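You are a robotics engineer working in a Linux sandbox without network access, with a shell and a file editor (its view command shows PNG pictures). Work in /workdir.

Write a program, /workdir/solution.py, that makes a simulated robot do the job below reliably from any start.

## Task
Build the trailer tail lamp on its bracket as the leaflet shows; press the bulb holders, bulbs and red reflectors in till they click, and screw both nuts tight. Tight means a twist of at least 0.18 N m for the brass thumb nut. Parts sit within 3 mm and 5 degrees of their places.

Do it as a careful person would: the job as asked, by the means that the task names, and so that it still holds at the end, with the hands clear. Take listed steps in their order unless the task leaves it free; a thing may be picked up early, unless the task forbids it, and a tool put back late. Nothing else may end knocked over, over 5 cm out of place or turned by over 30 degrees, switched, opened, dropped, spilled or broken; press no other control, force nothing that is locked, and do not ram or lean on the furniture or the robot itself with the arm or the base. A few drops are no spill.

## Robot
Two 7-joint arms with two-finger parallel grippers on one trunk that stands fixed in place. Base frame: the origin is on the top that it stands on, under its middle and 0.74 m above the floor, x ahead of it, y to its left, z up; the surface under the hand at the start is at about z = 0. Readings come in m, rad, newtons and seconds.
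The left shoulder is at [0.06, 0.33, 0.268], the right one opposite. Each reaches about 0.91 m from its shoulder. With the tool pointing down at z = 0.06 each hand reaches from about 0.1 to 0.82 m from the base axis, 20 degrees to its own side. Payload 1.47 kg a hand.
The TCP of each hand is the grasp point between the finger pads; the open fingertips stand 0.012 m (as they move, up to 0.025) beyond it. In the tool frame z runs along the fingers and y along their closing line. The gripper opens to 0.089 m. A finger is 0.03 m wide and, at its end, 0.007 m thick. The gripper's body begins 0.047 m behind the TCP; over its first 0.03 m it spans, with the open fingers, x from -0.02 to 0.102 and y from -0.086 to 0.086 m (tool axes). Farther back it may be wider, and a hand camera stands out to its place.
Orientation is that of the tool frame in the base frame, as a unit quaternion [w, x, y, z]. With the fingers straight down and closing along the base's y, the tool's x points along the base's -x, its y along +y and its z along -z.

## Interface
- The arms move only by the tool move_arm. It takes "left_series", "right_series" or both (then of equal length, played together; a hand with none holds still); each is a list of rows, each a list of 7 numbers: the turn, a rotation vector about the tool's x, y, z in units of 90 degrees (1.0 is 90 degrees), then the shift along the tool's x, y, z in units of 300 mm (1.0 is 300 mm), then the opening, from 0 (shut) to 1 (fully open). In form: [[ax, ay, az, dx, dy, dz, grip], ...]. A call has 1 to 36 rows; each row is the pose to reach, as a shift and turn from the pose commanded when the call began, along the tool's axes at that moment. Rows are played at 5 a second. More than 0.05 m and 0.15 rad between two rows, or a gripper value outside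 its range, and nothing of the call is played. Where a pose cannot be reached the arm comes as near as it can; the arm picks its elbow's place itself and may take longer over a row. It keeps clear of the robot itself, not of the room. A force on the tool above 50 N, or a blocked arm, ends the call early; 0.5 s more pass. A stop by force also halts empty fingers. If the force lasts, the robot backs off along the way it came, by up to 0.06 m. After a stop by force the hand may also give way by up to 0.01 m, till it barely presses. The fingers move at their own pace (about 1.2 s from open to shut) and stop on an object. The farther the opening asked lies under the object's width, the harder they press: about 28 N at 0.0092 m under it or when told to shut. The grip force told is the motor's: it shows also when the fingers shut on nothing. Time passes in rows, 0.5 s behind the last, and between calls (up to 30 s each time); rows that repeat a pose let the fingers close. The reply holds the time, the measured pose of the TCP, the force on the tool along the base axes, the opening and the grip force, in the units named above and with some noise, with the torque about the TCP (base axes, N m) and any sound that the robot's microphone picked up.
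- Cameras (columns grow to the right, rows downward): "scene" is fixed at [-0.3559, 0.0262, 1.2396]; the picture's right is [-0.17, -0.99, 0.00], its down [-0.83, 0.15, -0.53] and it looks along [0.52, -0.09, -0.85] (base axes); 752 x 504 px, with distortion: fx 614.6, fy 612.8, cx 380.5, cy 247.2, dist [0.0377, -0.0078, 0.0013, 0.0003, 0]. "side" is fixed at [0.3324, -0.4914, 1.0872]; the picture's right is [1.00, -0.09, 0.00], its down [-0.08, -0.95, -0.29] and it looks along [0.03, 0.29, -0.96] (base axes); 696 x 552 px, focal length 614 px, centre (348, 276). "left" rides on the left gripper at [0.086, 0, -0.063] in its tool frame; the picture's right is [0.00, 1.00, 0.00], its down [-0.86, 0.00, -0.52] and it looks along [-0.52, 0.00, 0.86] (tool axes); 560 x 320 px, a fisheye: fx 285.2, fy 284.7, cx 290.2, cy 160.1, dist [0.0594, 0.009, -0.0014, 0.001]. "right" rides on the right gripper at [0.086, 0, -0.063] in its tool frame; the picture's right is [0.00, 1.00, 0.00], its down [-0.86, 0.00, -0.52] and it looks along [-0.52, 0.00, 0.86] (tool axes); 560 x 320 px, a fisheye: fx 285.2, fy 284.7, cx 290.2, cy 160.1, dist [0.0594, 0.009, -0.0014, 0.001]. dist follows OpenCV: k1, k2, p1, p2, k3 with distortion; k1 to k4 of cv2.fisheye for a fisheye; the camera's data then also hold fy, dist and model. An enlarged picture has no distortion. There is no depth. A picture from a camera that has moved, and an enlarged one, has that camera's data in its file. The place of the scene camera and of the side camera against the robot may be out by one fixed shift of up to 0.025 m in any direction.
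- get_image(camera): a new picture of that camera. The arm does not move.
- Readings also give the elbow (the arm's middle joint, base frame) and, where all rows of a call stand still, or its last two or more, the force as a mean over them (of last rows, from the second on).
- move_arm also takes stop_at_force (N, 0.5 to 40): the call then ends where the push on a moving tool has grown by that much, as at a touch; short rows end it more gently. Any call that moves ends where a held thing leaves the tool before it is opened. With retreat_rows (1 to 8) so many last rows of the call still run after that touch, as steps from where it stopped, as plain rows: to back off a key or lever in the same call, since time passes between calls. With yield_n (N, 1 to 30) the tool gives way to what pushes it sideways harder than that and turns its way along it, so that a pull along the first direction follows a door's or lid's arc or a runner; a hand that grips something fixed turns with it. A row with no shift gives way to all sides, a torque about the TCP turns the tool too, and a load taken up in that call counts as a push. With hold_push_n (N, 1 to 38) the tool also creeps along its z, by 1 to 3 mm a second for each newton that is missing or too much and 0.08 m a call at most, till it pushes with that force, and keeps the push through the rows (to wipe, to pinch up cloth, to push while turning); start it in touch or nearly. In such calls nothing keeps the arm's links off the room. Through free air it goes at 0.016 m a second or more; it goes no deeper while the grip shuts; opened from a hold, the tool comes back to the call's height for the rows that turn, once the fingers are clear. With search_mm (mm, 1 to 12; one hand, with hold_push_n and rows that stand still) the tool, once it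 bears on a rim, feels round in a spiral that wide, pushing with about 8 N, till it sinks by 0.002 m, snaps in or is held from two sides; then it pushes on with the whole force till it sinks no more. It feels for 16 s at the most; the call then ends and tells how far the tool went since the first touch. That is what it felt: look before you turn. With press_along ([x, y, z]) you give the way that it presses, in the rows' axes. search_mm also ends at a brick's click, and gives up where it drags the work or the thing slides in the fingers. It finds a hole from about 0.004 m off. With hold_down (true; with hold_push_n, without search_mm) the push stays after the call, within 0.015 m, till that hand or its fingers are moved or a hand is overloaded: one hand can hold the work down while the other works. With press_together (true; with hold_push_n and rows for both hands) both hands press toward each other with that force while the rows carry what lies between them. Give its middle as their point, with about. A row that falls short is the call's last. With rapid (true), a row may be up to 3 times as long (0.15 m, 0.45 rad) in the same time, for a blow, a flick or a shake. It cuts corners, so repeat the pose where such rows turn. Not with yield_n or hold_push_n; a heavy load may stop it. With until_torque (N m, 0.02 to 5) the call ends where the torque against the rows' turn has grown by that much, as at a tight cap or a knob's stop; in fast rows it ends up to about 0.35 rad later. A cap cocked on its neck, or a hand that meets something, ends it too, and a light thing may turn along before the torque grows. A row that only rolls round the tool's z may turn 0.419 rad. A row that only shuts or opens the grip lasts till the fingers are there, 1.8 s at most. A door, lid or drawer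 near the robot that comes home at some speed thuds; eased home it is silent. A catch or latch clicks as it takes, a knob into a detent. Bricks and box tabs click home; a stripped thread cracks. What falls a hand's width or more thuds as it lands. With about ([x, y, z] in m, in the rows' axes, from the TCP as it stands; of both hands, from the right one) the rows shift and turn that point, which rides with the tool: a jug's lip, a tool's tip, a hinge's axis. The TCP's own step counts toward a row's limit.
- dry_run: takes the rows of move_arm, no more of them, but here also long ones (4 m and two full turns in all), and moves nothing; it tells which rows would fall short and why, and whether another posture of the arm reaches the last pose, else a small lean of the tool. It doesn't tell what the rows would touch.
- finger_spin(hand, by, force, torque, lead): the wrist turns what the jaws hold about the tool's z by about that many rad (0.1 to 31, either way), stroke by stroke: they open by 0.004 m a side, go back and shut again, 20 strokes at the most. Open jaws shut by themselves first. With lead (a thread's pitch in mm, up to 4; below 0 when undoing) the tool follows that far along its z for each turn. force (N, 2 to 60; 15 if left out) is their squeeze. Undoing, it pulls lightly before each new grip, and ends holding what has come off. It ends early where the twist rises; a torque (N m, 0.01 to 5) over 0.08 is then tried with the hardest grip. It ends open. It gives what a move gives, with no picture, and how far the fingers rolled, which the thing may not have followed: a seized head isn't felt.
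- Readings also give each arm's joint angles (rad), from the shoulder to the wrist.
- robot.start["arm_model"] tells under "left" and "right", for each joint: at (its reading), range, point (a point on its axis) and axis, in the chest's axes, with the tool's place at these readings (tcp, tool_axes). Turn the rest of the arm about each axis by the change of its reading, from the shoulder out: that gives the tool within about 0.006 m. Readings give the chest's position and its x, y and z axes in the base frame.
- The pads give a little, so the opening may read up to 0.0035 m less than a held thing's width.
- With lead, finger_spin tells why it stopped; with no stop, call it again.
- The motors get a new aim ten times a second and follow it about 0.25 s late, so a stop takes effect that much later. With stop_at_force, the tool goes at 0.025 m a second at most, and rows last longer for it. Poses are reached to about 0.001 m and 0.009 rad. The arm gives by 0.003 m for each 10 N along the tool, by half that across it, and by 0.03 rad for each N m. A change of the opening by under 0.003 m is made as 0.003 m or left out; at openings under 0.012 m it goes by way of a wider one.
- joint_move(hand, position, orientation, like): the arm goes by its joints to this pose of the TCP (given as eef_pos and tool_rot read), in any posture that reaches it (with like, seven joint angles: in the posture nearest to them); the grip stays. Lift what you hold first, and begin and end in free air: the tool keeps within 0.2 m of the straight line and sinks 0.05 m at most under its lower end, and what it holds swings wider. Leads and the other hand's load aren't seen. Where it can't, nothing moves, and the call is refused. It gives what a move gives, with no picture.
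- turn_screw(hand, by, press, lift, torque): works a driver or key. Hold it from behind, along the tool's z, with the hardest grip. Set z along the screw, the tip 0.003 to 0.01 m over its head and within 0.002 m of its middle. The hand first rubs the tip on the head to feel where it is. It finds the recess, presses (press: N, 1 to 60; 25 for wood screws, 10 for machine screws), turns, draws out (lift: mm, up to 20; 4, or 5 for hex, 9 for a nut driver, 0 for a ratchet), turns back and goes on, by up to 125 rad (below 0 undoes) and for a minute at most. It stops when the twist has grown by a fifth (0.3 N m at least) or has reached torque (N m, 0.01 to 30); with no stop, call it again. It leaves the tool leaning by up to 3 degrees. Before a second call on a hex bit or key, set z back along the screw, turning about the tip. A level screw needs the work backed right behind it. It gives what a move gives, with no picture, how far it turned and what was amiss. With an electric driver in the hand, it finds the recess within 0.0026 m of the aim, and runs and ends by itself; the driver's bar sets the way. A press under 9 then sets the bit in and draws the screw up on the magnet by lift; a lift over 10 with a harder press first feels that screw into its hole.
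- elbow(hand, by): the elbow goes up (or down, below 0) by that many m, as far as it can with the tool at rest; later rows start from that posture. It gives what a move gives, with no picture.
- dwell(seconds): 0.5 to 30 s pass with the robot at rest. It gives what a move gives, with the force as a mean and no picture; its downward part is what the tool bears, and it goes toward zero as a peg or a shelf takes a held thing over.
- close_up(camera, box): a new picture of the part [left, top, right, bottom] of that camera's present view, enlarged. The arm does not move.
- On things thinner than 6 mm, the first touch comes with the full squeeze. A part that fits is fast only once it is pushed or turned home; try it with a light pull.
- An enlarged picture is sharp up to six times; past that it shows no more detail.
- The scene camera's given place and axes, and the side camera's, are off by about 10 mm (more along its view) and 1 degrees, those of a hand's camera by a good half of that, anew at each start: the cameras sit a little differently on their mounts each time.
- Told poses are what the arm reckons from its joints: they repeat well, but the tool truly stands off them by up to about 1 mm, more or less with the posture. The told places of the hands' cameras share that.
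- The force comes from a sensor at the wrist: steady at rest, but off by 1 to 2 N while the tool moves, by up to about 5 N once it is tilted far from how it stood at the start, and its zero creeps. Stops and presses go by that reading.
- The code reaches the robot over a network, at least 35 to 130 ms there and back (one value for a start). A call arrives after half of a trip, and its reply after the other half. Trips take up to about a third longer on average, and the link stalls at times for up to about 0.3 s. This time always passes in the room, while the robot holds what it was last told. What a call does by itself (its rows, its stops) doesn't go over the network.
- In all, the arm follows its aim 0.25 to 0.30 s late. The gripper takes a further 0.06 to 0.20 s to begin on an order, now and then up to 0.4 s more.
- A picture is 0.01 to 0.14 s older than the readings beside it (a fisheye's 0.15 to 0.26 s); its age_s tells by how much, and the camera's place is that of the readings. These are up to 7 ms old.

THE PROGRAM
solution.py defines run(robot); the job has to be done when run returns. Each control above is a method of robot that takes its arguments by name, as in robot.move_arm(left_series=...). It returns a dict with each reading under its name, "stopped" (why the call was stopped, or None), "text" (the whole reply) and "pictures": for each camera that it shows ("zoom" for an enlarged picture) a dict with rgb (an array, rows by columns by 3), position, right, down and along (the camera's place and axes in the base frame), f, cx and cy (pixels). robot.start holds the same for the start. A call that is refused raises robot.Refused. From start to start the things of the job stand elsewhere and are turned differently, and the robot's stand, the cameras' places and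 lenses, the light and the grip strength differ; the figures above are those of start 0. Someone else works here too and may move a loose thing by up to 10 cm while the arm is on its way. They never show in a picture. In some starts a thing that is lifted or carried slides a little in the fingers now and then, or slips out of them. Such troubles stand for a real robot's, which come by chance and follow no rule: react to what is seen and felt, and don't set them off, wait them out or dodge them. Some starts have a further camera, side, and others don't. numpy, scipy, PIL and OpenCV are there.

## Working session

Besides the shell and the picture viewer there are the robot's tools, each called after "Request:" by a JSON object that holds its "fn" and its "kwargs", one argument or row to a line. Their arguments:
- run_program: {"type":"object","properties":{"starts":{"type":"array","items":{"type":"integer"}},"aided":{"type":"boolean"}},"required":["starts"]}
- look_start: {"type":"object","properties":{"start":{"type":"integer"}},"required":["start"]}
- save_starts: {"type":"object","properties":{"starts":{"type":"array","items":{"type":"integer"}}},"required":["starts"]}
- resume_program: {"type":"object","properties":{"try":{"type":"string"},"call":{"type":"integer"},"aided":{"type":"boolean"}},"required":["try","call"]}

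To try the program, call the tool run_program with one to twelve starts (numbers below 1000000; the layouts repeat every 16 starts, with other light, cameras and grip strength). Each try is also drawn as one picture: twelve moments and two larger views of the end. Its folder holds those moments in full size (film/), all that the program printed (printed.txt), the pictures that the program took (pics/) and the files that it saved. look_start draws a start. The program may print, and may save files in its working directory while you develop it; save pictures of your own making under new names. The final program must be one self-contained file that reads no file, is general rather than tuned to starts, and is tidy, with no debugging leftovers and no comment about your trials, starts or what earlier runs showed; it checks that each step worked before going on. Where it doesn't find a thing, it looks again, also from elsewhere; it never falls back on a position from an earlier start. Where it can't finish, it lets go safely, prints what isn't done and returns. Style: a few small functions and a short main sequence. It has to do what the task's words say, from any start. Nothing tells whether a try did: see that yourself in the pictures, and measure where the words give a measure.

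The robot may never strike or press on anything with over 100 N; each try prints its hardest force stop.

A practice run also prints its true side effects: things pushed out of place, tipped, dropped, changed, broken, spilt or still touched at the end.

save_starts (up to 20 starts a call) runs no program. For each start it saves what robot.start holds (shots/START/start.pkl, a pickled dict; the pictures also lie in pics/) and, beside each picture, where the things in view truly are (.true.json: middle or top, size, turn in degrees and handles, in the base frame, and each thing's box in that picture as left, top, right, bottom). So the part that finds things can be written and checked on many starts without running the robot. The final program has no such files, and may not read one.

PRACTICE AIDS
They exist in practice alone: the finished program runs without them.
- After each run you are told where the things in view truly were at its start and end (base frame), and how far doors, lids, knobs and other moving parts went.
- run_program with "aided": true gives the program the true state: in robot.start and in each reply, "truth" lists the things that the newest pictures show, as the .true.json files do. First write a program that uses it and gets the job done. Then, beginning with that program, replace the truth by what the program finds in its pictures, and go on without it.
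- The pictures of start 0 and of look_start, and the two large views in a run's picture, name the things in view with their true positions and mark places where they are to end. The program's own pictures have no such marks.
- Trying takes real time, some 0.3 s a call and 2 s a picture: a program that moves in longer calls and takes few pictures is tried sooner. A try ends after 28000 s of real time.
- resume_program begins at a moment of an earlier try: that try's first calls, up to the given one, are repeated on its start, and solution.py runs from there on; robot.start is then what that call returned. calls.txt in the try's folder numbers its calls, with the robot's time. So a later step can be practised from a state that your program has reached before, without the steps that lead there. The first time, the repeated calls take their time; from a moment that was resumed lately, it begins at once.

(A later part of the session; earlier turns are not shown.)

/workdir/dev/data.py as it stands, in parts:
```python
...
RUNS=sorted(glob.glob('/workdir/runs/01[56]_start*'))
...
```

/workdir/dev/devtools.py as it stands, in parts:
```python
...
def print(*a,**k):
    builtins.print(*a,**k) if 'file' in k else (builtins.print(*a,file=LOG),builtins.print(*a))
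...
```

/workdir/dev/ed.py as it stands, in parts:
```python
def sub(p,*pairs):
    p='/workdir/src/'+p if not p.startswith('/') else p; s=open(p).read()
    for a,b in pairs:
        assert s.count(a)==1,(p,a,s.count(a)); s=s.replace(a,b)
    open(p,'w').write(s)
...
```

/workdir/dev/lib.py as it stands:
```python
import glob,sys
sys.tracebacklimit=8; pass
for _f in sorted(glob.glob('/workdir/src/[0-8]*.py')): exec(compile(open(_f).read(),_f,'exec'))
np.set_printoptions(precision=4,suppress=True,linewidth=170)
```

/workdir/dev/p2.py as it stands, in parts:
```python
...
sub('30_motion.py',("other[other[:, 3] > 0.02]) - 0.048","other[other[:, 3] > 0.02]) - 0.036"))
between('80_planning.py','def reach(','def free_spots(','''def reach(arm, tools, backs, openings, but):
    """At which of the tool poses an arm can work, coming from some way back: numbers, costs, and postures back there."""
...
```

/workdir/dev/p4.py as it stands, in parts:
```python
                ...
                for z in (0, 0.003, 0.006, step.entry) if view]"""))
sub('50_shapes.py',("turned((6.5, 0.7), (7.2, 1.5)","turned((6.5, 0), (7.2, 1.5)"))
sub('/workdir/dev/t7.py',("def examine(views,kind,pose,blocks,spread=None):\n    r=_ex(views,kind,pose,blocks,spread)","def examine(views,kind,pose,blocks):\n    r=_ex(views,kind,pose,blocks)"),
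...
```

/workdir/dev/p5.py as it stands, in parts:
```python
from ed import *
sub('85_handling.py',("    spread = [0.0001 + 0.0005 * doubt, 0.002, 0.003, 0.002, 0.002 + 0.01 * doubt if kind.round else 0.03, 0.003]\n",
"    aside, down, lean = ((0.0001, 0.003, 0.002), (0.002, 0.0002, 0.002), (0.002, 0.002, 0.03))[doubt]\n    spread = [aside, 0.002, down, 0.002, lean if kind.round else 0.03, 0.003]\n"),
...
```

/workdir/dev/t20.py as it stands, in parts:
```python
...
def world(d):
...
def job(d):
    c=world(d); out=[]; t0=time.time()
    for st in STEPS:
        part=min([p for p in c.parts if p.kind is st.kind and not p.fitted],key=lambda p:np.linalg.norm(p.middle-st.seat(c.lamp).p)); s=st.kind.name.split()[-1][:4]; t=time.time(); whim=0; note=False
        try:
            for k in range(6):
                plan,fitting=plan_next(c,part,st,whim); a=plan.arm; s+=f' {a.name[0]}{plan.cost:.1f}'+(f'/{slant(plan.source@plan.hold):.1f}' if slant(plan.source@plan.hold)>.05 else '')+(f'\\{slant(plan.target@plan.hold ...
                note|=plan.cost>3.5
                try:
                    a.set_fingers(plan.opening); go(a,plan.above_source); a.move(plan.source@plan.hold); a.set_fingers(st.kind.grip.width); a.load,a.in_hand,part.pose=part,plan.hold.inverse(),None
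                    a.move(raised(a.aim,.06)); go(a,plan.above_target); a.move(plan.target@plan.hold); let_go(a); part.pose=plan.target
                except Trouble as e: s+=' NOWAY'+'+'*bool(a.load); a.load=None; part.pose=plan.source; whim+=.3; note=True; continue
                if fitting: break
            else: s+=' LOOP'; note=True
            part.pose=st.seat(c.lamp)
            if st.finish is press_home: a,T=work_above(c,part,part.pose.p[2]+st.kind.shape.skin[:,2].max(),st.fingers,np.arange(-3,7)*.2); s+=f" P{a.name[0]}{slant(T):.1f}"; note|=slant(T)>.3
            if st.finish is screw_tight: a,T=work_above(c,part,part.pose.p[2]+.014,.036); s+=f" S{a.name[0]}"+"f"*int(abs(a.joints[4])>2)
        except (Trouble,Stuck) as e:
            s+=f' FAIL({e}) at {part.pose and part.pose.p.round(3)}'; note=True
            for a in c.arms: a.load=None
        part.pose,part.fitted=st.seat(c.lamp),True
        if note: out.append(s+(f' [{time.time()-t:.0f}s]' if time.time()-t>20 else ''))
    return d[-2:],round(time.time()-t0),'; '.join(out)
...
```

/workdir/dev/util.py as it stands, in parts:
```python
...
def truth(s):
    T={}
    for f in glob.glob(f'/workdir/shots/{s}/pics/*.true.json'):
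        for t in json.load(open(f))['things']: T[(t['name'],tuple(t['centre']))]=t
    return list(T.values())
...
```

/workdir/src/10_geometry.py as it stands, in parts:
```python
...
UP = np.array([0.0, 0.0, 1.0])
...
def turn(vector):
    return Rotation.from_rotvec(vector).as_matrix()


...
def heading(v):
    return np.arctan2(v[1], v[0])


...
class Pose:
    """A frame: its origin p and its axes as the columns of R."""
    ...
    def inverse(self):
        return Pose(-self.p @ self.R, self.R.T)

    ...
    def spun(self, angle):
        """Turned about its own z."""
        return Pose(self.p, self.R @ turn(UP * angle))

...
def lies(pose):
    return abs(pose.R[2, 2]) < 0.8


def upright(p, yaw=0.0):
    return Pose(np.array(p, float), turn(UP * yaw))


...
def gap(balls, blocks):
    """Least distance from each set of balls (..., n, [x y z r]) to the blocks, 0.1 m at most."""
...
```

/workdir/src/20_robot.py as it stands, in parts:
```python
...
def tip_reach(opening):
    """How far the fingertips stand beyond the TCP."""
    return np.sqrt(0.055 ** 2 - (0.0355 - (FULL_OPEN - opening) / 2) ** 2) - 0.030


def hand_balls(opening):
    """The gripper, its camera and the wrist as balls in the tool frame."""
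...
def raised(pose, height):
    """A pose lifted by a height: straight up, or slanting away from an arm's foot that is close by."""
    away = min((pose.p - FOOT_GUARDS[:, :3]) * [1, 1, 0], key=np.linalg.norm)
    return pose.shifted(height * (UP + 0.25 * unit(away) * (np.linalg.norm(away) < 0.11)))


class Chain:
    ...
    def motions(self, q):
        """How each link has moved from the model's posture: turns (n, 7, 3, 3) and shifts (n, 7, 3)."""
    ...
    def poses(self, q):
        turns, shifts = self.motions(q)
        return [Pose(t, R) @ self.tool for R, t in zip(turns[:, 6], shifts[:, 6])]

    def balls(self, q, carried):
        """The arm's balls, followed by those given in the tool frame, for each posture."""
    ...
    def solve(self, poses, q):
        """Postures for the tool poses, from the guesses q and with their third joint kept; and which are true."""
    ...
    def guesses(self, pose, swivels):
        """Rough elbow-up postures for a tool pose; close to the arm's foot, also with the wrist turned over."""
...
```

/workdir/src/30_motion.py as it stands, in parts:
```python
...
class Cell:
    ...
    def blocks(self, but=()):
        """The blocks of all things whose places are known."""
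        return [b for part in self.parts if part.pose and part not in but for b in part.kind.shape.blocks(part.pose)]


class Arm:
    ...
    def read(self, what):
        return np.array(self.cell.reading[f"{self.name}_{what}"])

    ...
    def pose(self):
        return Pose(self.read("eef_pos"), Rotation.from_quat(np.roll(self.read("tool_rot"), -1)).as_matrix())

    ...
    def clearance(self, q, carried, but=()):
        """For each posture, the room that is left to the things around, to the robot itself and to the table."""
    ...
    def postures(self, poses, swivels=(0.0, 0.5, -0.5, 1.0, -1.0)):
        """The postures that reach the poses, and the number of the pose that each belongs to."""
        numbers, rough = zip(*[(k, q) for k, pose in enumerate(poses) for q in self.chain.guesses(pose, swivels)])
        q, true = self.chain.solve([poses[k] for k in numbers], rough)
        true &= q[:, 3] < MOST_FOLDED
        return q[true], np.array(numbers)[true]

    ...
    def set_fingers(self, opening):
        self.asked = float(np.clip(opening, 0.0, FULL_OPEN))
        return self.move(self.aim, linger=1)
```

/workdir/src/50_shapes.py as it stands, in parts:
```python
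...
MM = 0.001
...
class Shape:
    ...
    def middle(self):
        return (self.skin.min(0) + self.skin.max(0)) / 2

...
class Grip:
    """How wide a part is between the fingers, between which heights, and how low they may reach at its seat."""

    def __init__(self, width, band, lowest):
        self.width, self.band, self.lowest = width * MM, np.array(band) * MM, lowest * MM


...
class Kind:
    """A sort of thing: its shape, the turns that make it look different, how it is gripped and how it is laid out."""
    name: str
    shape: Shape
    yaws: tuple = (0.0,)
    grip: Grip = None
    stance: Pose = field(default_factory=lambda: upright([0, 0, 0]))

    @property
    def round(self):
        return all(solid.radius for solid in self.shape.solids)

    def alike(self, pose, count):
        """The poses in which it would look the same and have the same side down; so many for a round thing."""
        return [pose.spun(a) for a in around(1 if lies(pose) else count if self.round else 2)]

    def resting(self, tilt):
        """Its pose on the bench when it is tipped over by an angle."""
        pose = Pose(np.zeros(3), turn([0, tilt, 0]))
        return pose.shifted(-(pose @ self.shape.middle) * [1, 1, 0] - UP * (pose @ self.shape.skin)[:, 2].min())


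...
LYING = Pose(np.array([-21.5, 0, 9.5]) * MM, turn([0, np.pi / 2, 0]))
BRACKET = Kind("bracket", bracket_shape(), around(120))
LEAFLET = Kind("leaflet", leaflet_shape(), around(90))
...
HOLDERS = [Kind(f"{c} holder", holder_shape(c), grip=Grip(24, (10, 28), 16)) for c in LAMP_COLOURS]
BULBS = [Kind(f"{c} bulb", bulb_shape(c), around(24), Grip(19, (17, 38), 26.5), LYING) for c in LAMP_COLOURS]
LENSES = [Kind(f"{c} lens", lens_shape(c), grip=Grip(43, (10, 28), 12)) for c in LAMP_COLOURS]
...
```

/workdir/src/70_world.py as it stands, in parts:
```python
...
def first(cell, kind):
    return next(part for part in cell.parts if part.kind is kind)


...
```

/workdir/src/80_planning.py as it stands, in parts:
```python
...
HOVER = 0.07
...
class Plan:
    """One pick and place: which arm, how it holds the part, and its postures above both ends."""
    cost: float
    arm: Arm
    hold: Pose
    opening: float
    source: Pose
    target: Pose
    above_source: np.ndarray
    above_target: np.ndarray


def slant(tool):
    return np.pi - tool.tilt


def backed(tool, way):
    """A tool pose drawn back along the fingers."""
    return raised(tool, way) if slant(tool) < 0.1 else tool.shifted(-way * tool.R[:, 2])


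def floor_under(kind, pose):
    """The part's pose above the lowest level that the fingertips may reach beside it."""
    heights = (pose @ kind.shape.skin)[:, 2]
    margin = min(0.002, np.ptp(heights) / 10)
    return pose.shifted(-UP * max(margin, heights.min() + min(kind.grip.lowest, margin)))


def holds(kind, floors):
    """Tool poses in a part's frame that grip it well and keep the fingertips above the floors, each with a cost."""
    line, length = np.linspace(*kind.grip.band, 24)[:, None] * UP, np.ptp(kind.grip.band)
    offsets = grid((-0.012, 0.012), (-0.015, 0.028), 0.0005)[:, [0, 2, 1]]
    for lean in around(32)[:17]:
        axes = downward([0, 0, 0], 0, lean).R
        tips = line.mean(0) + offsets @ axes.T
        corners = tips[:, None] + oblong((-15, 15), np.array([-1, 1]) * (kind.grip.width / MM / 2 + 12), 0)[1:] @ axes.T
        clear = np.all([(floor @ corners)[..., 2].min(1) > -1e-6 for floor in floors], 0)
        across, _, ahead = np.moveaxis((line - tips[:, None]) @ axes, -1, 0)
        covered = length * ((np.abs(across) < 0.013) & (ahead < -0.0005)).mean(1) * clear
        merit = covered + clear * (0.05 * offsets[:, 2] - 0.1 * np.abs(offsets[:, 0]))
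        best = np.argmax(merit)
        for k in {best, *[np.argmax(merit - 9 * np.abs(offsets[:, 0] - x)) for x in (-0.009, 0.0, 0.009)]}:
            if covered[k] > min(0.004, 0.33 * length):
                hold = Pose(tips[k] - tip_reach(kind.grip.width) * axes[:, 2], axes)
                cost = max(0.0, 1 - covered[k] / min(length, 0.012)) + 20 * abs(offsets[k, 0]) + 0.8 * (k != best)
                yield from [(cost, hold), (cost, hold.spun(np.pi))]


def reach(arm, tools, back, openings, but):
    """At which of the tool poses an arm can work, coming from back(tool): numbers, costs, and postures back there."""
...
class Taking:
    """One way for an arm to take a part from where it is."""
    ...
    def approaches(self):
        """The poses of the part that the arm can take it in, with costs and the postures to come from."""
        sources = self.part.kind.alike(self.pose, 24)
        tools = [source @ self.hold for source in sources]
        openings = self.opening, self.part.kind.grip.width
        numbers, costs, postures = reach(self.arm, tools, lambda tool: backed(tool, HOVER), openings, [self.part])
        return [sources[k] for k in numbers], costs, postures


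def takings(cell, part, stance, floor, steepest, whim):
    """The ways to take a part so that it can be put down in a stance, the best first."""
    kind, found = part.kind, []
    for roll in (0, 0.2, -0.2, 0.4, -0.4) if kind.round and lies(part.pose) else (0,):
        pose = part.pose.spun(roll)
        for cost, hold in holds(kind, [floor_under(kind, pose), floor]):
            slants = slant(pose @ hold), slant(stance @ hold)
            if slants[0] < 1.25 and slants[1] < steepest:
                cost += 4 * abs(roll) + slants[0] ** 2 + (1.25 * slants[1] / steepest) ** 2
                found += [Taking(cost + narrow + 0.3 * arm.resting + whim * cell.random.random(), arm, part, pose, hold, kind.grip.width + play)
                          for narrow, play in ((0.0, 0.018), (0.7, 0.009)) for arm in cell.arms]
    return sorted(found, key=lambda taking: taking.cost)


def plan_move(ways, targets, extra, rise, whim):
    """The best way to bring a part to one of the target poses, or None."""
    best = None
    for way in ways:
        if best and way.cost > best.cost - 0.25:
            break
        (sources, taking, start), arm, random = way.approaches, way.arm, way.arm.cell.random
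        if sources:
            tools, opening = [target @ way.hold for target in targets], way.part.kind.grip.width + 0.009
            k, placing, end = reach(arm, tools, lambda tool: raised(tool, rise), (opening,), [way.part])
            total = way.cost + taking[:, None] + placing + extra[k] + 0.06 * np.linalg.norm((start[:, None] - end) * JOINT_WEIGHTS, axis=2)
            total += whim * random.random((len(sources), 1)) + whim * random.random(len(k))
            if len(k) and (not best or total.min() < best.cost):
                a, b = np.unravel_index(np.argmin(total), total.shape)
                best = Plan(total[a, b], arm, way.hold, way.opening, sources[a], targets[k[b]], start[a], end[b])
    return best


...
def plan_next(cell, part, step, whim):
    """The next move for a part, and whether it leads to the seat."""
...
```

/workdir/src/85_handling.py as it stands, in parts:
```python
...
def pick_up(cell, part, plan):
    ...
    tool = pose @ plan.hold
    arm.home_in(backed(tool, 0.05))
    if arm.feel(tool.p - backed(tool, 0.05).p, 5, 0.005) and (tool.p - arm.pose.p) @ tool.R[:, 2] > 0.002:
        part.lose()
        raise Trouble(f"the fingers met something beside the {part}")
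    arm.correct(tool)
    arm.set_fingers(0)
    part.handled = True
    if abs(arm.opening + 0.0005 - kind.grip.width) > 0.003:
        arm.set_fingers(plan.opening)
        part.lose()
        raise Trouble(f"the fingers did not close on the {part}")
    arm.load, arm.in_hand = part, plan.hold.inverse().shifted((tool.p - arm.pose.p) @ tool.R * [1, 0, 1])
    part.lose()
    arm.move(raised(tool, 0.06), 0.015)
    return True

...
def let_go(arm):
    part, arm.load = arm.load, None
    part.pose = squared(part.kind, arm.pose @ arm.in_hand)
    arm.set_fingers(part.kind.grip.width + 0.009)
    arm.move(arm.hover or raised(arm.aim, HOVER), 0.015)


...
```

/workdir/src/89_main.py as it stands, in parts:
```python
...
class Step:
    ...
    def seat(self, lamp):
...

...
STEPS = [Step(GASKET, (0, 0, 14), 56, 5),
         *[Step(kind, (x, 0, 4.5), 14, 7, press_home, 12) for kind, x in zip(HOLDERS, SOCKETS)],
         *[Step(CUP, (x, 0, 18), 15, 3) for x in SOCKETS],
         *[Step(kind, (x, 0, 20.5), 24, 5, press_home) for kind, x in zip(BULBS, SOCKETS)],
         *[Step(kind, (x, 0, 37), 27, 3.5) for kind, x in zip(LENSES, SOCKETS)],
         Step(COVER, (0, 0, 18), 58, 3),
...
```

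```bash
cd /workdir/dev; export OMP_NUM_THREADS=1 OPENBLAS_NUM_THREADS=1; cat data.py mock.py; cat > t43.py <<'E'
exec(open('t20.py').read().split('def job')[0])
d=[r for r in RUNS if r.endswith('35')][0]; c=world(d)
for p in c.parts: print(p,p.pose and p.middle.round(3),p.pose and round(heading(p.pose.R[:,2]),2) if p.pose and lies(p.pose) else '')
T=pickle.load(open(d+'/truth.pkl','rb'))
for t in T:
    if 'bulb' in t['name']: print(t['name'],t['centre'],t['yaw'])
part=first(c,BULBS[1]); st=STEPS[8]
for tilt in (0,np.pi/2):
    stance=part.kind.resting(tilt)
    ways=takings(c,part,stance,floor_under(part.kind,stance),1.25,0)
    print(tilt,len(ways),[(round(w.cost,1),w.arm.name,round(slant(w.pose@w.hold),2)) for w in ways if w.approaches[0]][:10])
E
timeout 300 python3 t43.py
```

```text
"""offline access to saved views"""
import pickle,glob,os,types
from PIL import Image
from util import tile
exec(open('/workdir/dev/lib.py').read())
from mock import Mock
def load_view(c,base,calibrated=False):
    d=pickle.load(open(base+'.pkl','rb')); v=View.__new__(View); v.arm=c.arms[d['arm']=='right']
    v.rgb=np.array(Image.open(base+".png").convert("RGB")); v.f,v.centre,v.balls,v.point=d['f'],d['centre'],d['balls'],d['point']
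    v.told,v.tool,v.name,v.d=Pose(*d['told']),Pose(*d['tool']),os.path.basename(base),d
    if calibrated: v.arm.camera_error=Pose(*d['error'])
    v.develop(); return v
def load_run(d):
    s=int(d.split('start')[-1].strip('/')); c=Cell(Mock(s%16,globals())); c.dir=d
    c.views=[load_view(c,f[:-4]) for f in sorted(glob.glob(d+'/v0*.pkl'))]
    if os.path.exists(d+'/truth.pkl'): c.truth=pickle.load(open(d+'/truth.pkl','rb'))
    if os.path.exists(d+'/cal.pkl'):
        k=pickle.load(open(d+'/cal.pkl','rb')); c.lamp=Pose(*k['lamp'])
        for a in c.arms: a.camera_error=Pose(*k[a.name])
    return c
def overlay(v,items,crop=None,size=None,label=None):
    """items: (shape,pose[,colour]); crop: (point, half size in m)"""
    im=v.rgb.astype(np.uint8).copy(); o=np.zeros(2); k=1.
    if crop is not None:
        h=crop[1]*v.f/np.linalg.norm(crop[0]-v.camera.p); o=v.pixels(np.array(crop[0]))-h; k=size/2/h
        im=cv2.warpAffine(im,np.array([[k,0,-o[0]*k],[0,k,-o[1]*k]]),(size,size),flags=cv2.INTER_CUBIC)
    for it in items:
        sh,pose=it[:2]; P=pose@sh.edges(pose.inverse()@v.camera.p)[0]; P=P[v.sees(P)]
        for u in (v.pixels(P)-o)*k: cv2.circle(im,(int(round(u[0]*16)),int(round(u[1]*16))),13,it[2] if len(it)>2 else (0,255,0),-1,cv2.LINE_AA,4)
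    cv2.putText(im,v.name if label is None else label,(2,11),0,.38,(255,0,255),1); return im
RUNS=sorted(glob.glob('/workdir/runs/01[56]_start*'))
def plan(v,F,xs,ys,res,grid=.02,z=0):
    X,Y=np.meshgrid(np.arange(*xs,res),np.arange(ys[1],ys[0],-res)); im=sample(v.rgb,v.pixels(F@np.stack([X,Y,X*0+z],-1))).astype(np.uint8); ov=im.copy()
    for x in np.arange(np.ceil(xs[0]/grid),xs[1]/grid)*grid:
        k=int(round((x-xs[0])/res)); cv2.line(ov,(k,0),(k,9999),(0,255,0),1); cv2.putText(im,'%d'%round(x*1000),(k+1,10),0,.33,(255,0,255),1)
    for y in np.arange(np.ceil(ys[0]/grid),ys[1]/grid)*grid:
        k=int(round((ys[1]-y)/res)); cv2.line(ov,(0,k),(9999,k),(0,255,0),1); cv2.putText(im,'%d'%round(y*1000),(1,k-1),0,.33,(255,0,255),1)
    return cv2.addWeighted(im,.75,ov,.25,0)
import pickle,numpy as np
from scipy.spatial.transform import Rotation
class Mock:
    """kinematic stand-in for the robot"""
    class Refused(Exception): pass
    def __init__(self,s,L):
        self.L=L; self.start=pickle.load(open(f'/workdir/shots/{s}/start.pkl','rb'))
        self.r={k:v for k,v in self.start.items() if k not in('pictures','arm_model')}; self.r['stopped']=None; self.r['text']=''
        self.ch={h:L['Chain'](self.start['arm_model'][h],np.array(self.start['chest position'])) for h in('left','right')}
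        for h in self.ch: self.setq(h,np.array(self.r[h+'_joint angles'])); self.start[h+'_eef_pos']=self.r[h+'_eef_pos']; self.start[h+'_tool_rot']=self.r[h+'_tool_rot']
    def setq(self,h,q):
        P=self.ch[h].poses(q[None])[0]; self.r[h+'_joint angles']=q.tolist(); self.r[h+'_eef_pos']=P.p.tolist(); self.r[h+'_tool_rot']=np.roll(Rotation.from_matrix(P.R).as_quat(),1).tolist()
    def joint_move(self,hand,position,orientation,like):
        self.r['clock']+=1.2+np.abs(np.array(like)-self.r[hand+'_joint angles']).max(); self.setq(hand,np.array(like)); return dict(self.r)
    def dwell(self,seconds): self.r['clock']+=seconds; return dict(self.r)
    def dry_run(self,**k): return dict(text='all fine')
    def move_arm(self,**k):
        for h in self.ch:
            if h+'_series' in k:
                rows=np.array(k[h+'_series']); q=np.array(self.r[h+'_joint angles']); P=self.ch[h].poses(q[None])[0]
                g=P@self.L['Pose'](rows[-1,3:6]*.3,self.L['turn'](rows[-1,:3]*np.pi/2)); qq,ok=self.ch[h].solve([g],[q])
                if not ok[0]: print('   mock: falls short',g.p)
                self.setq(h,qq[0]); self.r[h+'_gripper_width']=rows[-1,6]*.089; self.r['clock']+=.6+.2*len(rows)
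        return dict(self.r)
    def close_up(self,camera,box):
        q=np.array(self.r[camera+'_joint angles']); C=self.ch[camera].poses(q[None])[0]@self.L['CAMERA']; self.r['clock']+=.2
        return dict(text='',pictures=dict(zoom=dict(rgb=np.zeros((560,560,3),np.uint8),f=450.,cx=280.,cy=280.,position=C.p,right=C.R[:,0],down=C.R[:,1],along=C.R[:,2])))
bracket [0.387 0.179 0.035] 
leaflet [ 0.61  -0.008  0.135] 
gasket's rest [0.582 0.317 0.007] 
gasket [0.582 0.317 0.015] 
cover [0.21  0.08  0.016] 
rack [0.573 0.466 0.008] 
tape [1.013 0.332 0.022] 
can [ 0.242 -0.448  0.064] 
orange holder [0.845 0.334 0.012] 
red holder [0.314 0.234 0.014] 
white holder [0.483 0.491 0.016] 
orange bulb [0.361 0.453 0.01 ] -0.63
red bulb [0.876 0.15  0.009] -1.13
white bulb [0.71  0.373 0.009] -2.91
orange lens [0.206 0.277 0.019] 
red lens [ 0.162 -0.023  0.019] 
white lens [ 0.105 -0.191  0.019] 
cup [ 0.318 -0.288  0.013] 
cup [0.463 0.039 0.013] 
cup [-0.     0.178  0.014] 
nut [0.754 0.482 0.009] 
nut [0.405 0.371 0.011] 
reflector [0.647 0.399 0.008] 
reflector [0.632 0.559 0.008] 
washer [0.573 0.501 0.022] 
washer [0.538 0.466 0.022] 
orange bulb holder [0.845, 0.335, 0.014] 18.0
orange lamp bulb [0.361, 0.453, 0.01] -36.0
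red bulb holder [0.314, 0.234, 0.014] -40.0
red lamp bulb [0.876, 0.15, 0.009] -65.0
white bulb holder [0.482, 0.491, 0.014] 152.0
white lamp bulb [0.71, 0.373, 0.009] -167.0
0 128 []
1.5707963267948966 472 []
```

```bash
cd /workdir; ls shots | tr '\n' ' '; echo; ls runs | tr '\n' ' '; echo; python3 - <<'E'
import json,glob,pickle,numpy as np
for s in sorted(int(x.split('/')[-1]) for x in glob.glob('shots/*')):
    T={}
    for f in glob.glob(f'shots/{s}/**/*.true.json',recursive=True):
        j=json.load(open(f)); j=j if isinstance(j,list) else j.get('things',j)
        for t in j: T[(t['name'],tuple(np.round(t.get('centre') or t.get('middle') or t.get('top'),2)))]=t
    out=[]
    for (n,p),t in T.items():
        d=min(np.hypot(p[0]-.06,p[1]-y) for y in(-.33,.33))
        if d>.72 and any(k in n for k in('bulb','lens','cup','cover','gasket','washer')): out.append(f"{n} {p[0]:.2f},{p[1]:.2f} d{d:.2f} y{t.get('yaw')}")
    print(s,out)
E
python3 - <<'E'
import pickle,glob
for d in sorted(glob.glob('/workdir/runs/0*_start35')+glob.glob('/workdir/runs/0*_start51')):
    print(d, [f.split('/')[-1] for f in glob.glob(d+'/*') if not f.split('/')[-1].startswith(('v0','v1','st'))])
E
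grep -n "bulb" /workdir/runs/020_start51/log.txt | head -20
```

```text
0 1 10 11 12 13 14 15 16 17 18 19 2 20 21 22 23 24 25 26 27 28 29 3 30 31 4 5 6 7 8 9 
002_start0 004_start24 005_start24 006_start24 007_start8 008_start8 009_start8 010_start8 011_start8 012_start8 013_start8 014_start8 015_start0 015_start1 016_start34 016_start35 016_start36 016_start37 016_start38 016_start39 016_start41 016_start43 016_start44 016_start45 016_start46 016_start47 017_start15 017_start2 017_start4 017_start8 018_start2 018_start8 019_start1 020_start48 020_start50 020_start51 020_start53 020_start56 021_start2 021_start5 021_start8 022_start38 
0 []
1 []
2 ['orange bulb holder 0.84,0.21 d0.79 y-43.0']
3 ['orange bulb holder 0.84,0.34 d0.78 y18.0', 'red lamp bulb 0.88,0.15 d0.84 y-65.0']
4 []
5 []
6 []
7 []
8 []
9 []
10 []
11 []
12 []
13 []
14 []
15 []
16 []
17 []
18 ['orange bulb holder 0.84,0.21 d0.79 y-43.0']
19 ['orange bulb holder 0.84,0.34 d0.78 y18.0', 'red lamp bulb 0.88,0.15 d0.84 y-65.0']
20 []
21 []
22 []
23 []
24 []
25 []
26 []
27 []
28 []
29 []
30 []
31 []
/workdir/runs/016_start35 ['log.txt', 'film', 'calls.txt', 'cal.pkl', 'solution.py', 'printed.txt', 'truth.pkl', 'pics', 'found.pkl', 'film.png']
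/workdir/runs/020_start51 ['log.txt', 'film', 'calls.txt', 'solution.py', 'printed.txt', 'pics', 'film.png']
62:    orange bulb: [0.3616 0.4511 0.0096] yaw-1.98
63:    red bulb: [0.8771 0.1408 0.0121] yaw2.03
64:    white bulb: [0.7087 0.3718 0.0128] yaw0.23
297:#### STEP 7 orange bulb at call 263 clock 437
298:plan_next: == orange bulb RELAY right cost1.8 slants 0.77 0.79 open0.037 from [0.3702 0.4709 0.0094] to [0.3533 0.4651 0.    ] hold [-0.0209  0.      0.0406]
302:examine: v0267 orange bulb 0.77 moved [-1.9  1.7  0. ] -> [0.3684 0.4726 0.0094] yaw1.163 tilt1.595
323:plan_next: == orange bulb RELAY right cost2.0 slants 0.77 0.79 open0.037 from [0.3702 0.4709 0.0094] to [0.3533 0.4651 0.    ] hold [-0.0209  0.      0.0406]
327:examine: v0291 orange bulb 0.77 moved [-1.7 -0.5  0.1] -> [0.3685 0.4703 0.0094] yaw-1.983 tilt1.532
349:plan_next: == orange bulb RELAY right cost2.9 slants 0.77 0.79 open0.037 from [0.3702 0.4709 0.0094] to [0.3533 0.4651 0.    ] hold [-0.0209  0.      0.0406] [4s cpu]
353:examine: v0316 orange bulb 0.76 moved [0.1 0.3 0. ] -> [0.3703 0.4711 0.0094] yaw1.159 tilt1.584
372:plan_next: == orange bulb RELAY right cost3.0 slants 0.77 0.79 open0.037 from [0.3702 0.4709 0.0094] to [0.3533 0.4651 0.    ] hold [-0.0209  0.      0.0406] [3s cpu]
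377:examine: v0339 orange bulb 0.76 moved [-1.   0.1  0. ] -> [0.3692 0.471  0.0093] yaw1.155 tilt1.589
399:plan_next: == orange bulb RELAY right cost3.5 slants 0.58 0.98 open0.028 from [0.3702 0.4709 0.0094] to [0.3533 0.4651 0.    ] hold [-0.0216  0.      0.0383] [4s cpu]
404:examine: v0365 orange bulb 0.64 moved [ 2.3 -1.   0.1] -> [0.3725 0.4699 0.0094] yaw1.166 tilt1.578
424:plan_next: == orange bulb RELAY left cost3.2 slants 0.38 1.18 open0.037 from [0.3702 0.4709 0.0094] to [0.3533 0.4651 0.    ] hold [-0.0213  0.      0.0336] [3s cpu]
432:examine: v0392 orange bulb 0.63 moved [ 0.7 -3.   0.1] -> [0.371  0.4679 0.0095] yaw1.149 tilt1.578
447:plan_next: == orange bulb FIT left cost0.9 slants 0.00 0.00 open0.037 from [0.3533 0.4651 0.    ] to [0.4464 0.2048 0.0255] hold [0.     0.     0.0515]
451:examine: v0410 orange bulb 0.87 moved [0.3 0.4 0.2] -> [0.3536 0.4655 0.0003] yaw2.487 tilt0.000
467:check_seat: orange bulb {'v0425': [0.85, 0.85, 0.65, 0.12]} (array([0.4, 1.4, 4.5]), np.float64(0.0)) 
477:check_seat: orange bulb {'v0435': [0.77, 0.5, 0.49, 0.17]} (array([0.3, 1.2, 2.8]), np.float64(0.0)) fast
```

```bash
cd /workdir/dev; export OMP_NUM_THREADS=1 OPENBLAS_NUM_THREADS=1; cat rec.py; cat > t43.py <<'E'
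exec(open('t20.py').read().split('def job')[0])
d=[r for r in RUNS if r.endswith('35')][0]; c=world(d)
part=first(c,BULBS[1]); st=STEPS[8]; a=c.arms[0]; print(part.pose.p,part.pose.R)
print('leaflet in lamp',(c.lamp.inverse()@c.parts[1].pose).p,(c.lamp.inverse()@c.parts[1].pose).yaw)
stance=part.kind.resting(np.pi/2)
for roll in (0,.2,-.2,.4,-.4,.6,-.6,.8,-.8):
  pose=part.pose.spun(roll)
  for cost,hold in holds(part.kind,[floor_under(part.kind,pose)]):
    T=pose@hold; q,n=a.postures([T]); w=T.p-.2*T.R[:,2]-a.chain.shoulder
    if len(q) and slant(T)<1.4:
        room=a.clearance(q,hand_balls(.028),[part]); k=np.argmax(room[:,0])
        print(roll,round(cost,1),'slant',round(slant(T),2),'cam up',round(T.R[2,0],2),'wrist',round(np.linalg.norm(w),3),q[k].round(2),(room[k]*1000).round(1))
E
timeout 300 python3 t43.py | head -70
```

```text
exec(open('data.py').read()); import re
def records(d):
    f=open(d+'/rec.pkl','rb'); out=[]
    while 1:
        try: out.append(pickle.load(f))
        except EOFError: return out
def state(d,k=0):
    s=int(d.split('start')[-1]); S=pickle.load(open(f'/workdir/runs/{d}/state{k:02d}.pkl','rb')); c=Cell(Mock(s%16,globals())); c.lamp=Pose(*S['lamp'])
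    c.parts=[Part(BRACKET)]+[Part(kind) for kind in [LEAFLET,REST,*FURNITURE,*SMALL_PARTS,WASHER,WASHER]]
    for p,(P,*r) in zip(c.parts,S['parts']): p.pose=P and Pose(*P); p.last_seen,p.handled,p.fast,p.fitted=r
    c.keep_out={"wall": block(c.lamp, (-2, 2), (0.39, 1), (0, 2))}
    for a,(e,rest,resting,asked,aim) in zip(c.arms,S['arms']): a.camera_error=Pose(*e); a.rest,a.resting=rest,True; c.robot.setq(a.name,rest)
    c.reading=dict(c.robot.r)
    for a in c.arms: a.aim=a.pose
    return c
[0.8669 0.1695 0.009 ] [[ 0.      0.9063  0.4226]
 [-0.      0.4226 -0.9063]
 [-1.      0.      0.    ]]
leaflet in lamp [-0.0232  0.187   0.0029] 0.020542973848624364
```

```bash
cd /workdir; ls shots/3 shots/3/pics
```

```text
shots/3:
pics
start.pkl

shots/3/pics:
000_left.json
000_left.png
000_left.true.json
000_right.json
000_right.png
000_right.true.json
000_scene.json
000_scene.png
000_scene.true.json
000_side.json
000_side.png
000_side.true.json
```

```bash
cd /workdir/dev; export OMP_NUM_THREADS=1 OPENBLAS_NUM_THREADS=1; cat > t43.py <<'E'
exec(open('t20.py').read().split('def job')[0])
d=[r for r in RUNS if r.endswith('35')][0]; c=world(d)
part=first(c,BULBS[1]); st=STEPS[8]; a=c.arms[0]; ch=a.chain
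print(ch.low,ch.high); print(ch.points.round(3)); print(ch.axes.round(2)); print(ch.tool.p)
for q3 in np.arange(ch.low[3],1.0,.1):
    q=np.array([[0,0,0,q3,0,0,0.]]); R,t=ch.motions(q); w=R[0,4]@ch.points[4]+t[0,4]; w5=R[0,5]@ch.points[5]+t[0,5];P=ch.poses(q)[0]
    print(round(q3,2),np.linalg.norm(w-ch.shoulder).round(3),np.linalg.norm(w5-ch.shoulder).round(3),np.linalg.norm(P.p-w).round(3))
for roll in (0,.2,-.2,.4,-.4,.6,-.6,.8,-.8):
  pose=part.pose.spun(roll); L=[]
  for cost,hold in holds(part.kind,[floor_under(part.kind,pose)]):
    T=pose@hold; w=T.p-.2*T.R[:,2]-a.chain.shoulder; L.append((np.linalg.norm(w).round(3),round(slant(T),2),round(cost,1)))
  print(roll,sorted(set(L))[:5])
E
timeout 300 python3 t43.py | head -70
```

```text
[-3.0543 -2.0246 -3.0543 -0.0524 -3.0543 -1.6581 -3.0543] [3.0543 2.0595 3.0543 3.1591 3.0543 3.1067 3.0543]
[[ 0.06   0.33   0.268]
 [ 0.06   0.33   0.268]
 [-0.032  0.191  0.509]
 [ 0.008  0.211  0.536]
 [ 0.297  0.406  0.578]
 [ 0.297  0.406  0.578]
 [ 0.358  0.452  0.481]]
[[ 0.    0.   -1.  ]
 [-0.83  0.55  0.  ]
 [ 0.32  0.47 -0.82]
 [-0.57  0.79  0.24]
 [-0.79 -0.6   0.09]
 [-0.6   0.8   0.  ]
 [-0.   -0.    1.  ]]
[0.3575 0.4518 0.3316]
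-0.05 0.632 0.632 0.258
0.05 0.639 0.639 0.258
0.15 0.644 0.644 0.258
0.25 0.647 0.647 0.258
0.35 0.649 0.649 0.258
0.45 0.649 0.649 0.258
0.55 0.647 0.647 0.258
0.65 0.644 0.644 0.258
0.75 0.639 0.639 0.258
0.85 0.633 0.633 0.258
0.95 0.625 0.625 0.258
0 [(np.float64(0.752), np.float64(0.98), np.float64(0.3)), (np.float64(0.752), np.float64(1.18), np.float64(1.0)), (np.float64(0.753), np.float64(1.18), np.float64(0.2)), (np.float64(0.754), np.float64(0.98), np.float64(1.1)), (np.float64(0.757), np.float64(1.37), np.float64(1.0))]
0.2 [(np.float64(0.745), np.float64(1.38), np.float64(0.9)), (np.float64(0.76), np.float64(0.44), np.float64(0.7)), (np.float64(0.761), np.float64(0.44), np.float64(1.6)), (np.float64(0.779), np.float64(0.28), np.float64(1.1)), (np.float64(0.78), np.float64(0.28), np.float64(0.2))]
-0.2 [(np.float64(0.764), np.float64(1.38), np.float64(0.9)), (np.float64(0.83), np.float64(0.44), np.float64(0.7)), (np.float64(0.831), np.float64(0.44), np.float64(1.6)), (np.float64(0.85), np.float64(0.28), np.float64(1.1)), (np.float64(0.852), np.float64(0.28), np.float64(0.2))]
0.4 []
-0.4 []
0.6 []
-0.6 []
0.8 []
-0.8 []
```

View /workdir/shots/3/pics/000_scene.png

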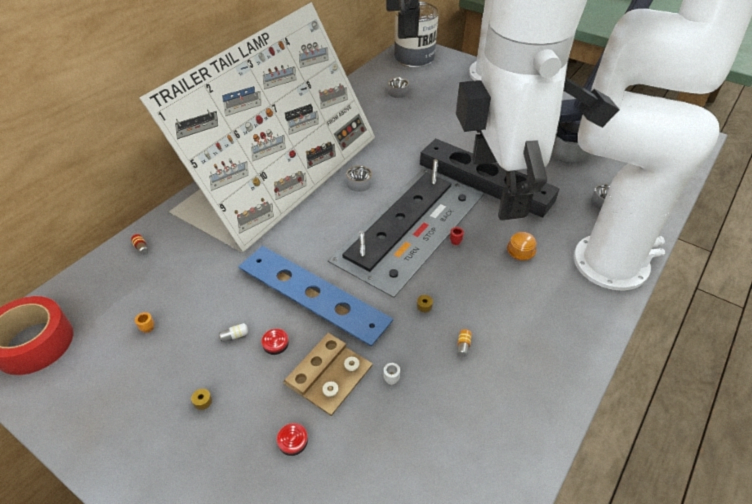

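```bash
cd /workdir/dev; export OMP_NUM_THREADS=1 OPENBLAS_NUM_THREADS=1; cp -r ../src /tmp/src_023; cat ed.py; cat > /tmp/p1.py <<'E'
exec(open('/workdir/dev/ed.py').read())
sub('50_shapes.py',
('''    """How wide a part is between the fingers, between which heights, and how low they may reach at its seat."""

    def __init__(self, width, band, lowest):
        self.width, self.band, self.lowest = width * MM, np.array(band) * MM, lowest * MM
''','''    """How wide a part is along a frame's y, between which heights, and how low the fingers may reach at its seat."""

    def __init__(self, width, band, lowest, frame=upright([0, 0, 0])):
        self.width, self.band, self.lowest, self.frame = width * MM, np.array(band) * MM, lowest * MM, frame
'''),
('''    stance: Pose = field(default_factory=lambda: upright([0, 0, 0]))
''','''    stance: Pose = field(default_factory=lambda: upright([0, 0, 0]))
    spare_grip: Grip = None
'''),
('''BRACKET = Kind(''','''BY_ITS_ENDS = Grip(43, (-6, 6), 0, Pose(UP * 0.0215, turn([np.pi / 2, 0, 0])))
BRACKET = Kind('''),
('Grip(19, (17, 38), 26.5), LYING)','Grip(19, (17, 38), 26.5), LYING, BY_ITS_ENDS)'))
sub('80_planning.py',
('''    hold: Pose
    opening: float
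    source: Pose''','''    hold: Pose
    width: float
    opening: float
    source: Pose'''),
('def holds(kind, floors):','def holds(grip, floors):'),
('np.linspace(*kind.grip.band, 24)[:, None] * UP, np.ptp(kind.grip.band)','np.linspace(*grip.band, 24)[:, None] * UP, np.ptp(grip.band)'),
('(kind.grip.width / MM / 2 + 12)','(grip.width / MM / 2 + 12)'),
('(floor @ corners)','(floor @ grip.frame @ corners)'),
('hold = Pose(tips[k] - tip_reach(kind.grip.width) * axes[:, 2], axes)','hold = grip.frame @ Pose(tips[k] - tip_reach(grip.width) * axes[:, 2], axes)'),
('''    hold: Pose
    opening: float

    @cached''','''    hold: Pose
    width: float
    opening: float

    @cached'''),
('''        openings = self.opening, self.part.kind.grip.width
        numbers, costs, postures = reach(self.arm, tools, lambda tool: backed(tool, HOVER), openings, [self.part])''',
'''        numbers, costs, postures = reach(self.arm, tools, lambda tool: backed(tool, HOVER), (self.opening, self.width), [self.part])'''),
('''    kind, found = part.kind, []
    for roll in (0, 0.2, -0.2, 0.4, -0.4) if kind.round and lies(part.pose) else (0,):
        pose = part.pose.spun(roll)
        for cost, hold in holds(kind, [floor_under(kind, pose), floor]):
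            slants = slant(pose @ hold), slant(stance @ hold)
            if slants[0] < 1.25 and slants[1] < steepest:
                cost += 4 * abs(roll) + slants[0] ** 2 + (1.25 * slants[1] / steepest) ** 2
                found += [Taking(cost + narrow + 0.3 * arm.resting + whim * cell.random.random(), arm, part, pose, hold, kind.grip.width + play)
                          for narrow, play in ((0.0, 0.018), (0.7, 0.009)) for arm in cell.arms]
''','''    kind, found = part.kind, []
    options = [(kind.grip, part.pose, 0.0)]
    if kind.round and lies(part.pose):
        options += [(kind.grip, part.pose.spun(roll), 4 * abs(roll)) for roll in (0.2, -0.2)]
        options += [(kind.spare_grip, part.pose, 1.5)] * bool(kind.spare_grip)
    for grip, pose, extra in options:
        for cost, hold in holds(grip, [floor_under(kind, pose), floor]):
            slants = slant(pose @ hold), slant(stance @ hold)
            if slants[0] < 1.25 and slants[1] < steepest:
                cost += extra + slants[0] ** 2 + (1.25 * slants[1] / steepest) ** 2
                found += [Taking(cost + narrow + 0.3 * arm.resting + whim * cell.random.random(), arm, part, pose, hold, grip.width, grip.width + play)
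                          for narrow, play in ((0.0, 0.018), (0.7, 0.009)) for arm in cell.arms]
'''),
('''            tools, opening = [target @ way.hold for target in targets], way.part.kind.grip.width + 0.009
            k, placing, end = reach(arm, tools, lambda tool: raised(tool, rise), (opening,), [way.part])''',
'''            tools = [target @ way.hold for target in targets]
            k, placing, end = reach(arm, tools, lambda tool: raised(tool, rise), (way.width + 0.009,), [way.part])'''),
('arm, way.hold, way.opening,','arm, way.hold, way.width, way.opening,'))
sub('85_handling.py',
('abs(arm.opening + 0.0005 - kind.grip.width)','abs(arm.opening + 0.0005 - plan.width)'),
('arm.set_fingers(part.kind.grip.width + 0.009)','arm.set_fingers(arm.plan.width + 0.009)'))
E
python3 /tmp/p1.py; sed -i 's/a.set_fingers(plan.opening); go/a.plan=plan; a.set_fingers(plan.opening); go/; s/a.set_fingers(st.kind.grip.width)/a.set_fingers(plan.width)/' t20.py; cat > t43.py <<'E'
exec(open('t20.py').read().split('def job')[0])
d=[r for r in RUNS if r.endswith('35')][0]; c=world(d)
part=first(c,BULBS[1]); st=STEPS[8]; a=c.arms[0]; ch=a.chain; P0=part.pose; m=part.middle*[1,1,0]
for yaw in np.arange(-1.13,5,.4):
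    part.pose=upright(m,yaw)@LYING; t=time.time()
    try:
        plan,f=plan_next(c,part,st,0); print(round(yaw,2),f,round(plan.cost,1),plan.width,round(slant(plan.source@plan.hold),2),round(slant(plan.target@plan.hold),2),plan.target.p.round(2),round(plan.target.tilt,2),plan.above_source.round(2),round(time.time()-t))
    except Stuck as e: print(round(yaw,2),e,round(time.time()-t))
E
timeout 550 python3 t43.py
```

```text
def sub(p,*pairs):
    p='/workdir/src/'+p if not p.startswith('/') else p; s=open(p).read()
    for a,b in pairs:
        assert s.count(a)==1,(p,a,s.count(a)); s=s.replace(a,b)
    open(p,'w').write(s)
def between(p,a,b,new):
    p='/workdir/src/'+p; s=open(p).read(); i=s.index(a); j=s.index(b,i) if b else len(s); open(p,'w').write(s[:i]+new+s[j:])
-1.13 no arm can take the red bulb from where it lies 9
-0.73 False 2.9 0.019 0.79 0.79 [0.58 0.18 0.01] 1.57 [ 0.13  0.98  0.    1.23  1.06  0.47 -1.46] 10
-0.33 no arm can take the red bulb from where it lies 9
0.07 no arm can take the red bulb from where it lies 9
0.47 no arm can take the red bulb from where it lies 8
0.87 False 4.9 0.043000000000000003 0.59 0.59 [0.58 0.16 0.01] 1.57 [-0.14  1.1   0.5   1.07 -0.13  0.55  2.53] 11
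1.27 no arm can take the red bulb from where it lies 7
1.67 no arm can take the red bulb from where it lies 7
2.07 False 3.5 0.019 0.98 0.59 [ 0.57  0.17 -0.  ] 0.0 [-0.28  1.21  0.5   1.    0.71  0.73 -1.73] 2
2.47 False 3.0 0.019 0.59 0.98 [ 0.57  0.17 -0.  ] 0.0 [0.14 0.98 0.   1.15 0.56 0.56 2.2 ] 4
2.87 no arm can take the red bulb from where it lies 7
3.27 no arm can take the red bulb from where it lies 7
3.67 False 6.8 0.043000000000000003 0.98 0.98 [0.58 0.16 0.01] 1.57 [-0.49  1.4   1.    1.06 -0.03  0.58 -1.38] 9
4.07 False 4.3 0.043000000000000003 0.59 0.59 [0.58 0.15 0.01] 1.57 [0.15 1.02 0.   1.09 0.52 0.56 2.28] 9
4.47 no arm can take the red bulb from where it lies 7
4.87 no arm can take the red bulb from where it lies 7
```

```bash
cd /workdir/dev; export OMP_NUM_THREADS=1 OPENBLAS_NUM_THREADS=1; cat > t44.py <<'E'
exec(open('t20.py').read().split('def job')[0])
d=[r for r in RUNS if r.endswith('35')][0]; c=world(d)
part=first(c,BULBS[1]); st=STEPS[8]; a=c.arms[0]; ch=a.chain; P0=part.pose; m=part.middle*[1,1,0]
print('bulb in lamp',c.lamp.inverse()@m, 'leaflet',[ (c.lamp.inverse()@b.pose.p).round(2) for b in LEAFLET.shape.blocks(c.parts[1].pose)])
def best_ik(T):
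    rng=np.random.default_rng(0); q0=np.array(a.chain.guesses(T,np.linspace(-1.5,1.5,7))*4); q0[:,3]=1.0; q0[:,1]=1.0; q0[:,4]=rng.uniform(-2.5,2.5,len(q0)); q0[:,5]=rng.uniform(-.6,.8,len(q0)); q0[:,6]-=q0[:,4]
    q,ok=ch.solve([T]*len(q0),q0); q,ok=ch.solve([T]*len(q0),q); return q[ok]
for yaw in (-1.13,-.33,.47,1.27):
  part.pose=upright(m,yaw)@LYING; print('yaw',yaw)
  for g in (part.kind.grip,BY_ITS_ENDS):
    for cost,hold in holds(g,[floor_under(part.kind,part.pose)]):
        T=part.pose@hold
        if slant(T)<1.25 and cost<.7:
            q,n=a.postures([T]); q2=best_ik(T)
            if len(q)+len(q2):
                qq=np.r_[q,q2]; room=a.clearance(qq,hand_balls(g.width+.009),[part]); k=np.argmax(room[:,0]+np.minimum(room[:,2],0)*10)
                b=ch.balls(qq[k:k+1],hand_balls(g.width+.009))[0]
                print('  ',g.width,round(cost,1),'slant',round(slant(T),2),'cam up',round(T.R[2,0],2),len(q),len(q2),qq[k].round(2),(room[k]*1000).round(1),'ball',np.argmin(gap(b[:,None],c.blocks([part]))),(gap(b[None],list(c.keep_out.values()))*1000).round())
E
timeout 550 python3 t44.py
```

```text
bulb in lamp [-0.3252  0.3434  0.    ] leaflet [array([-0.02,  0.26,  0.14]), array([-0.02,  0.27,  0.  ])]
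yaw -1.13
   0.043000000000000003 0.2 slant 1.18 cam up -0.92 5 13 [-0.04  1.53  1.    0.92 -2.49  1.11 -1.28] [-41.8  20.3 -49.7] ball 22 [-5.]
   0.043000000000000003 0.2 slant 1.18 cam up 0.92 5 13 [ 0.86  1.85 -1.5   0.91  0.7   0.37  1.17] [-41.8  -4.5   2.2] ball 22 [-5.]
   0.043000000000000003 0.3 slant 0.98 cam up -0.83 5 15 [ 0.74  1.53 -1.    0.9   0.17  0.37 -1.96] [-39.   20.2 -25.8] ball 21 [-7.]
   0.043000000000000003 0.3 slant 0.98 cam up 0.83 5 15 [ 0.74  1.53 -1.    0.91  0.17  0.37  1.18] [-39.   20.2   3.9] ball 21 [-7.]
   0.043000000000000003 0.3 slant 0.79 cam up -0.71 5 18 [ 0.06  1.53  1.    0.61 -1.87  0.99 -1.76] [-46.9  20.7  -1.9] ball 21 [-11.]
   0.043000000000000003 0.3 slant 0.79 cam up 0.71 5 18 [ 0.06  1.53  1.    0.62 -1.87  0.99  1.39] [-46.9  20.8   4.1] ball 21 [-11.]
yaw -0.33
   0.019 0.1 slant 0.59 cam up 0.56 5 18 [ 0.53  1.49 -1.    0.7   1.39  0.76 -0.57] [-0.3 23.3  3.4] ball 19 [-0.]
   0.019 0.1 slant 0.59 cam up -0.56 4 15 [0.21 1.3  0.   0.79 0.15 0.47 2.91] [ 4.2 37.3  3.4] ball 19 [19.]
   0.019 0.2 slant 0.79 cam up 0.71 5 16 [ 0.25  1.22  0.    1.04  0.55  0.11 -0.61] [-4.7 42.5  3.4] ball 19 [21.]
   0.019 0.2 slant 0.79 cam up -0.71 5 16 [-0.1   1.31  0.5   0.99 -0.9   0.19 -2.79] [-4.7 36.2 -0.8] ball 19 [21.]
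   0.019 0.2 slant 0.98 cam up 0.83 4 15 [ 0.03  1.3   0.5   1.08  0.68 -0.23 -1.15] [-11.   37.1   3.2] ball 19 [22.]
   0.019 0.2 slant 0.98 cam up -0.83 4 15 [ 0.73  1.48 -1.    1.03  2.27  0.47  1.79] [-11.   24.2 -25.1] ball 19 [22.]
   0.019 0.2 slant 1.18 cam up 0.92 4 21 [ 0.5   1.31 -0.5   0.96  2.67  0.34 -2.24] [-17.8  36.2   2.7] ball 19 [19.]
   0.019 0.2 slant 1.18 cam up -0.92 4 21 [0.23 1.27 0.   0.87 2.66 0.2  0.43] [-17.8  39.1 -49.2] ball 19 [19.]
yaw 0.47
   0.019 0.2 slant 0.79 cam up 0.71 5 18 [ 0.32  1.41  0.    0.59 -0.85  0.73  1.33] [-43.7  29.2   3.4] ball 21 [-7.]
   0.019 0.2 slant 0.79 cam up -0.71 5 18 [ 0.48  1.43 -0.5   0.64 -0.24  0.63 -1.98] [-43.7  27.6  -0.8] ball 21 [-7.]
   0.019 0.2 slant 0.98 cam up 0.83 5 15 [ 0.01  1.51  1.    0.8  -2.19  1.05  1.67] [-41.4  21.9   3.2] ball 22 [-4.]
   0.019 0.2 slant 0.98 cam up -0.83 5 15 [ 0.01  1.51  1.    0.79 -2.19  1.05 -1.48] [-41.4  21.8 -25.1] ball 22 [-4.]
   0.019 0.2 slant 1.18 cam up 0.92 5 14 [ 0.82  1.84 -1.5   0.85  0.61  0.42  1.24] [-34.9  -3.3   2.7] ball 22 [-4.]
   0.019 0.2 slant 1.18 cam up -0.92 5 14 [ 0.    1.56  1.    0.84 -2.47  1.11 -1.3 ] [-34.9  18.6 -49.2] ball 22 [-4.]
yaw 1.27
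   0.043000000000000003 0.2 slant 0.59 cam up 0.56 5 18 [ 0.54  1.49 -1.    0.71  1.37  0.74 -0.54] [ 0.8 23.4  4.1] ball 19 [1.]
   0.043000000000000003 0.2 slant 0.59 cam up -0.56 3 11 [ 0.6   1.66 -1.5   0.72  1.86  0.93  2.61] [ 1.4 10.7  4.1] ball 19 [15.]
   0.043000000000000003 0.3 slant 0.79 cam up 0.71 5 16 [ 0.24  1.22  0.    1.05  0.45  0.09 -0.49] [-8.  42.5  4.1] ball 19 [16.]
   0.043000000000000003 0.3 slant 0.79 cam up -0.71 5 16 [ 0.68  1.47 -1.    0.95  1.77  0.54  2.25] [-8.  24.9 -1.9] ball 19 [16.]
   0.043000000000000003 0.3 slant 0.98 cam up 0.83 5 16 [ 0.07  1.31  0.5   1.01  0.93 -0.24 -1.37] [-15.   36.2   3.9] ball 19 [19.]
   0.043000000000000003 0.3 slant 0.98 cam up -0.83 5 16 [ 0.74  1.49 -1.    1.02  2.26  0.44  1.82] [-15.   23.6 -25.8] ball 19 [19.]
   0.043000000000000003 0.2 slant 1.18 cam up 0.92 4 20 [ 0.76  1.5  -1.    1.06  2.8   0.45 -1.8 ] [-22.1  22.5   2.2] ball 19 [20.]
   0.043000000000000003 0.2 slant 1.18 cam up -0.92 3 21 [-0.31  1.56  1.    0.87 -2.86  0.16 -1.38] [-22.1  18.5 -49.7] ball 19 [20.]
```

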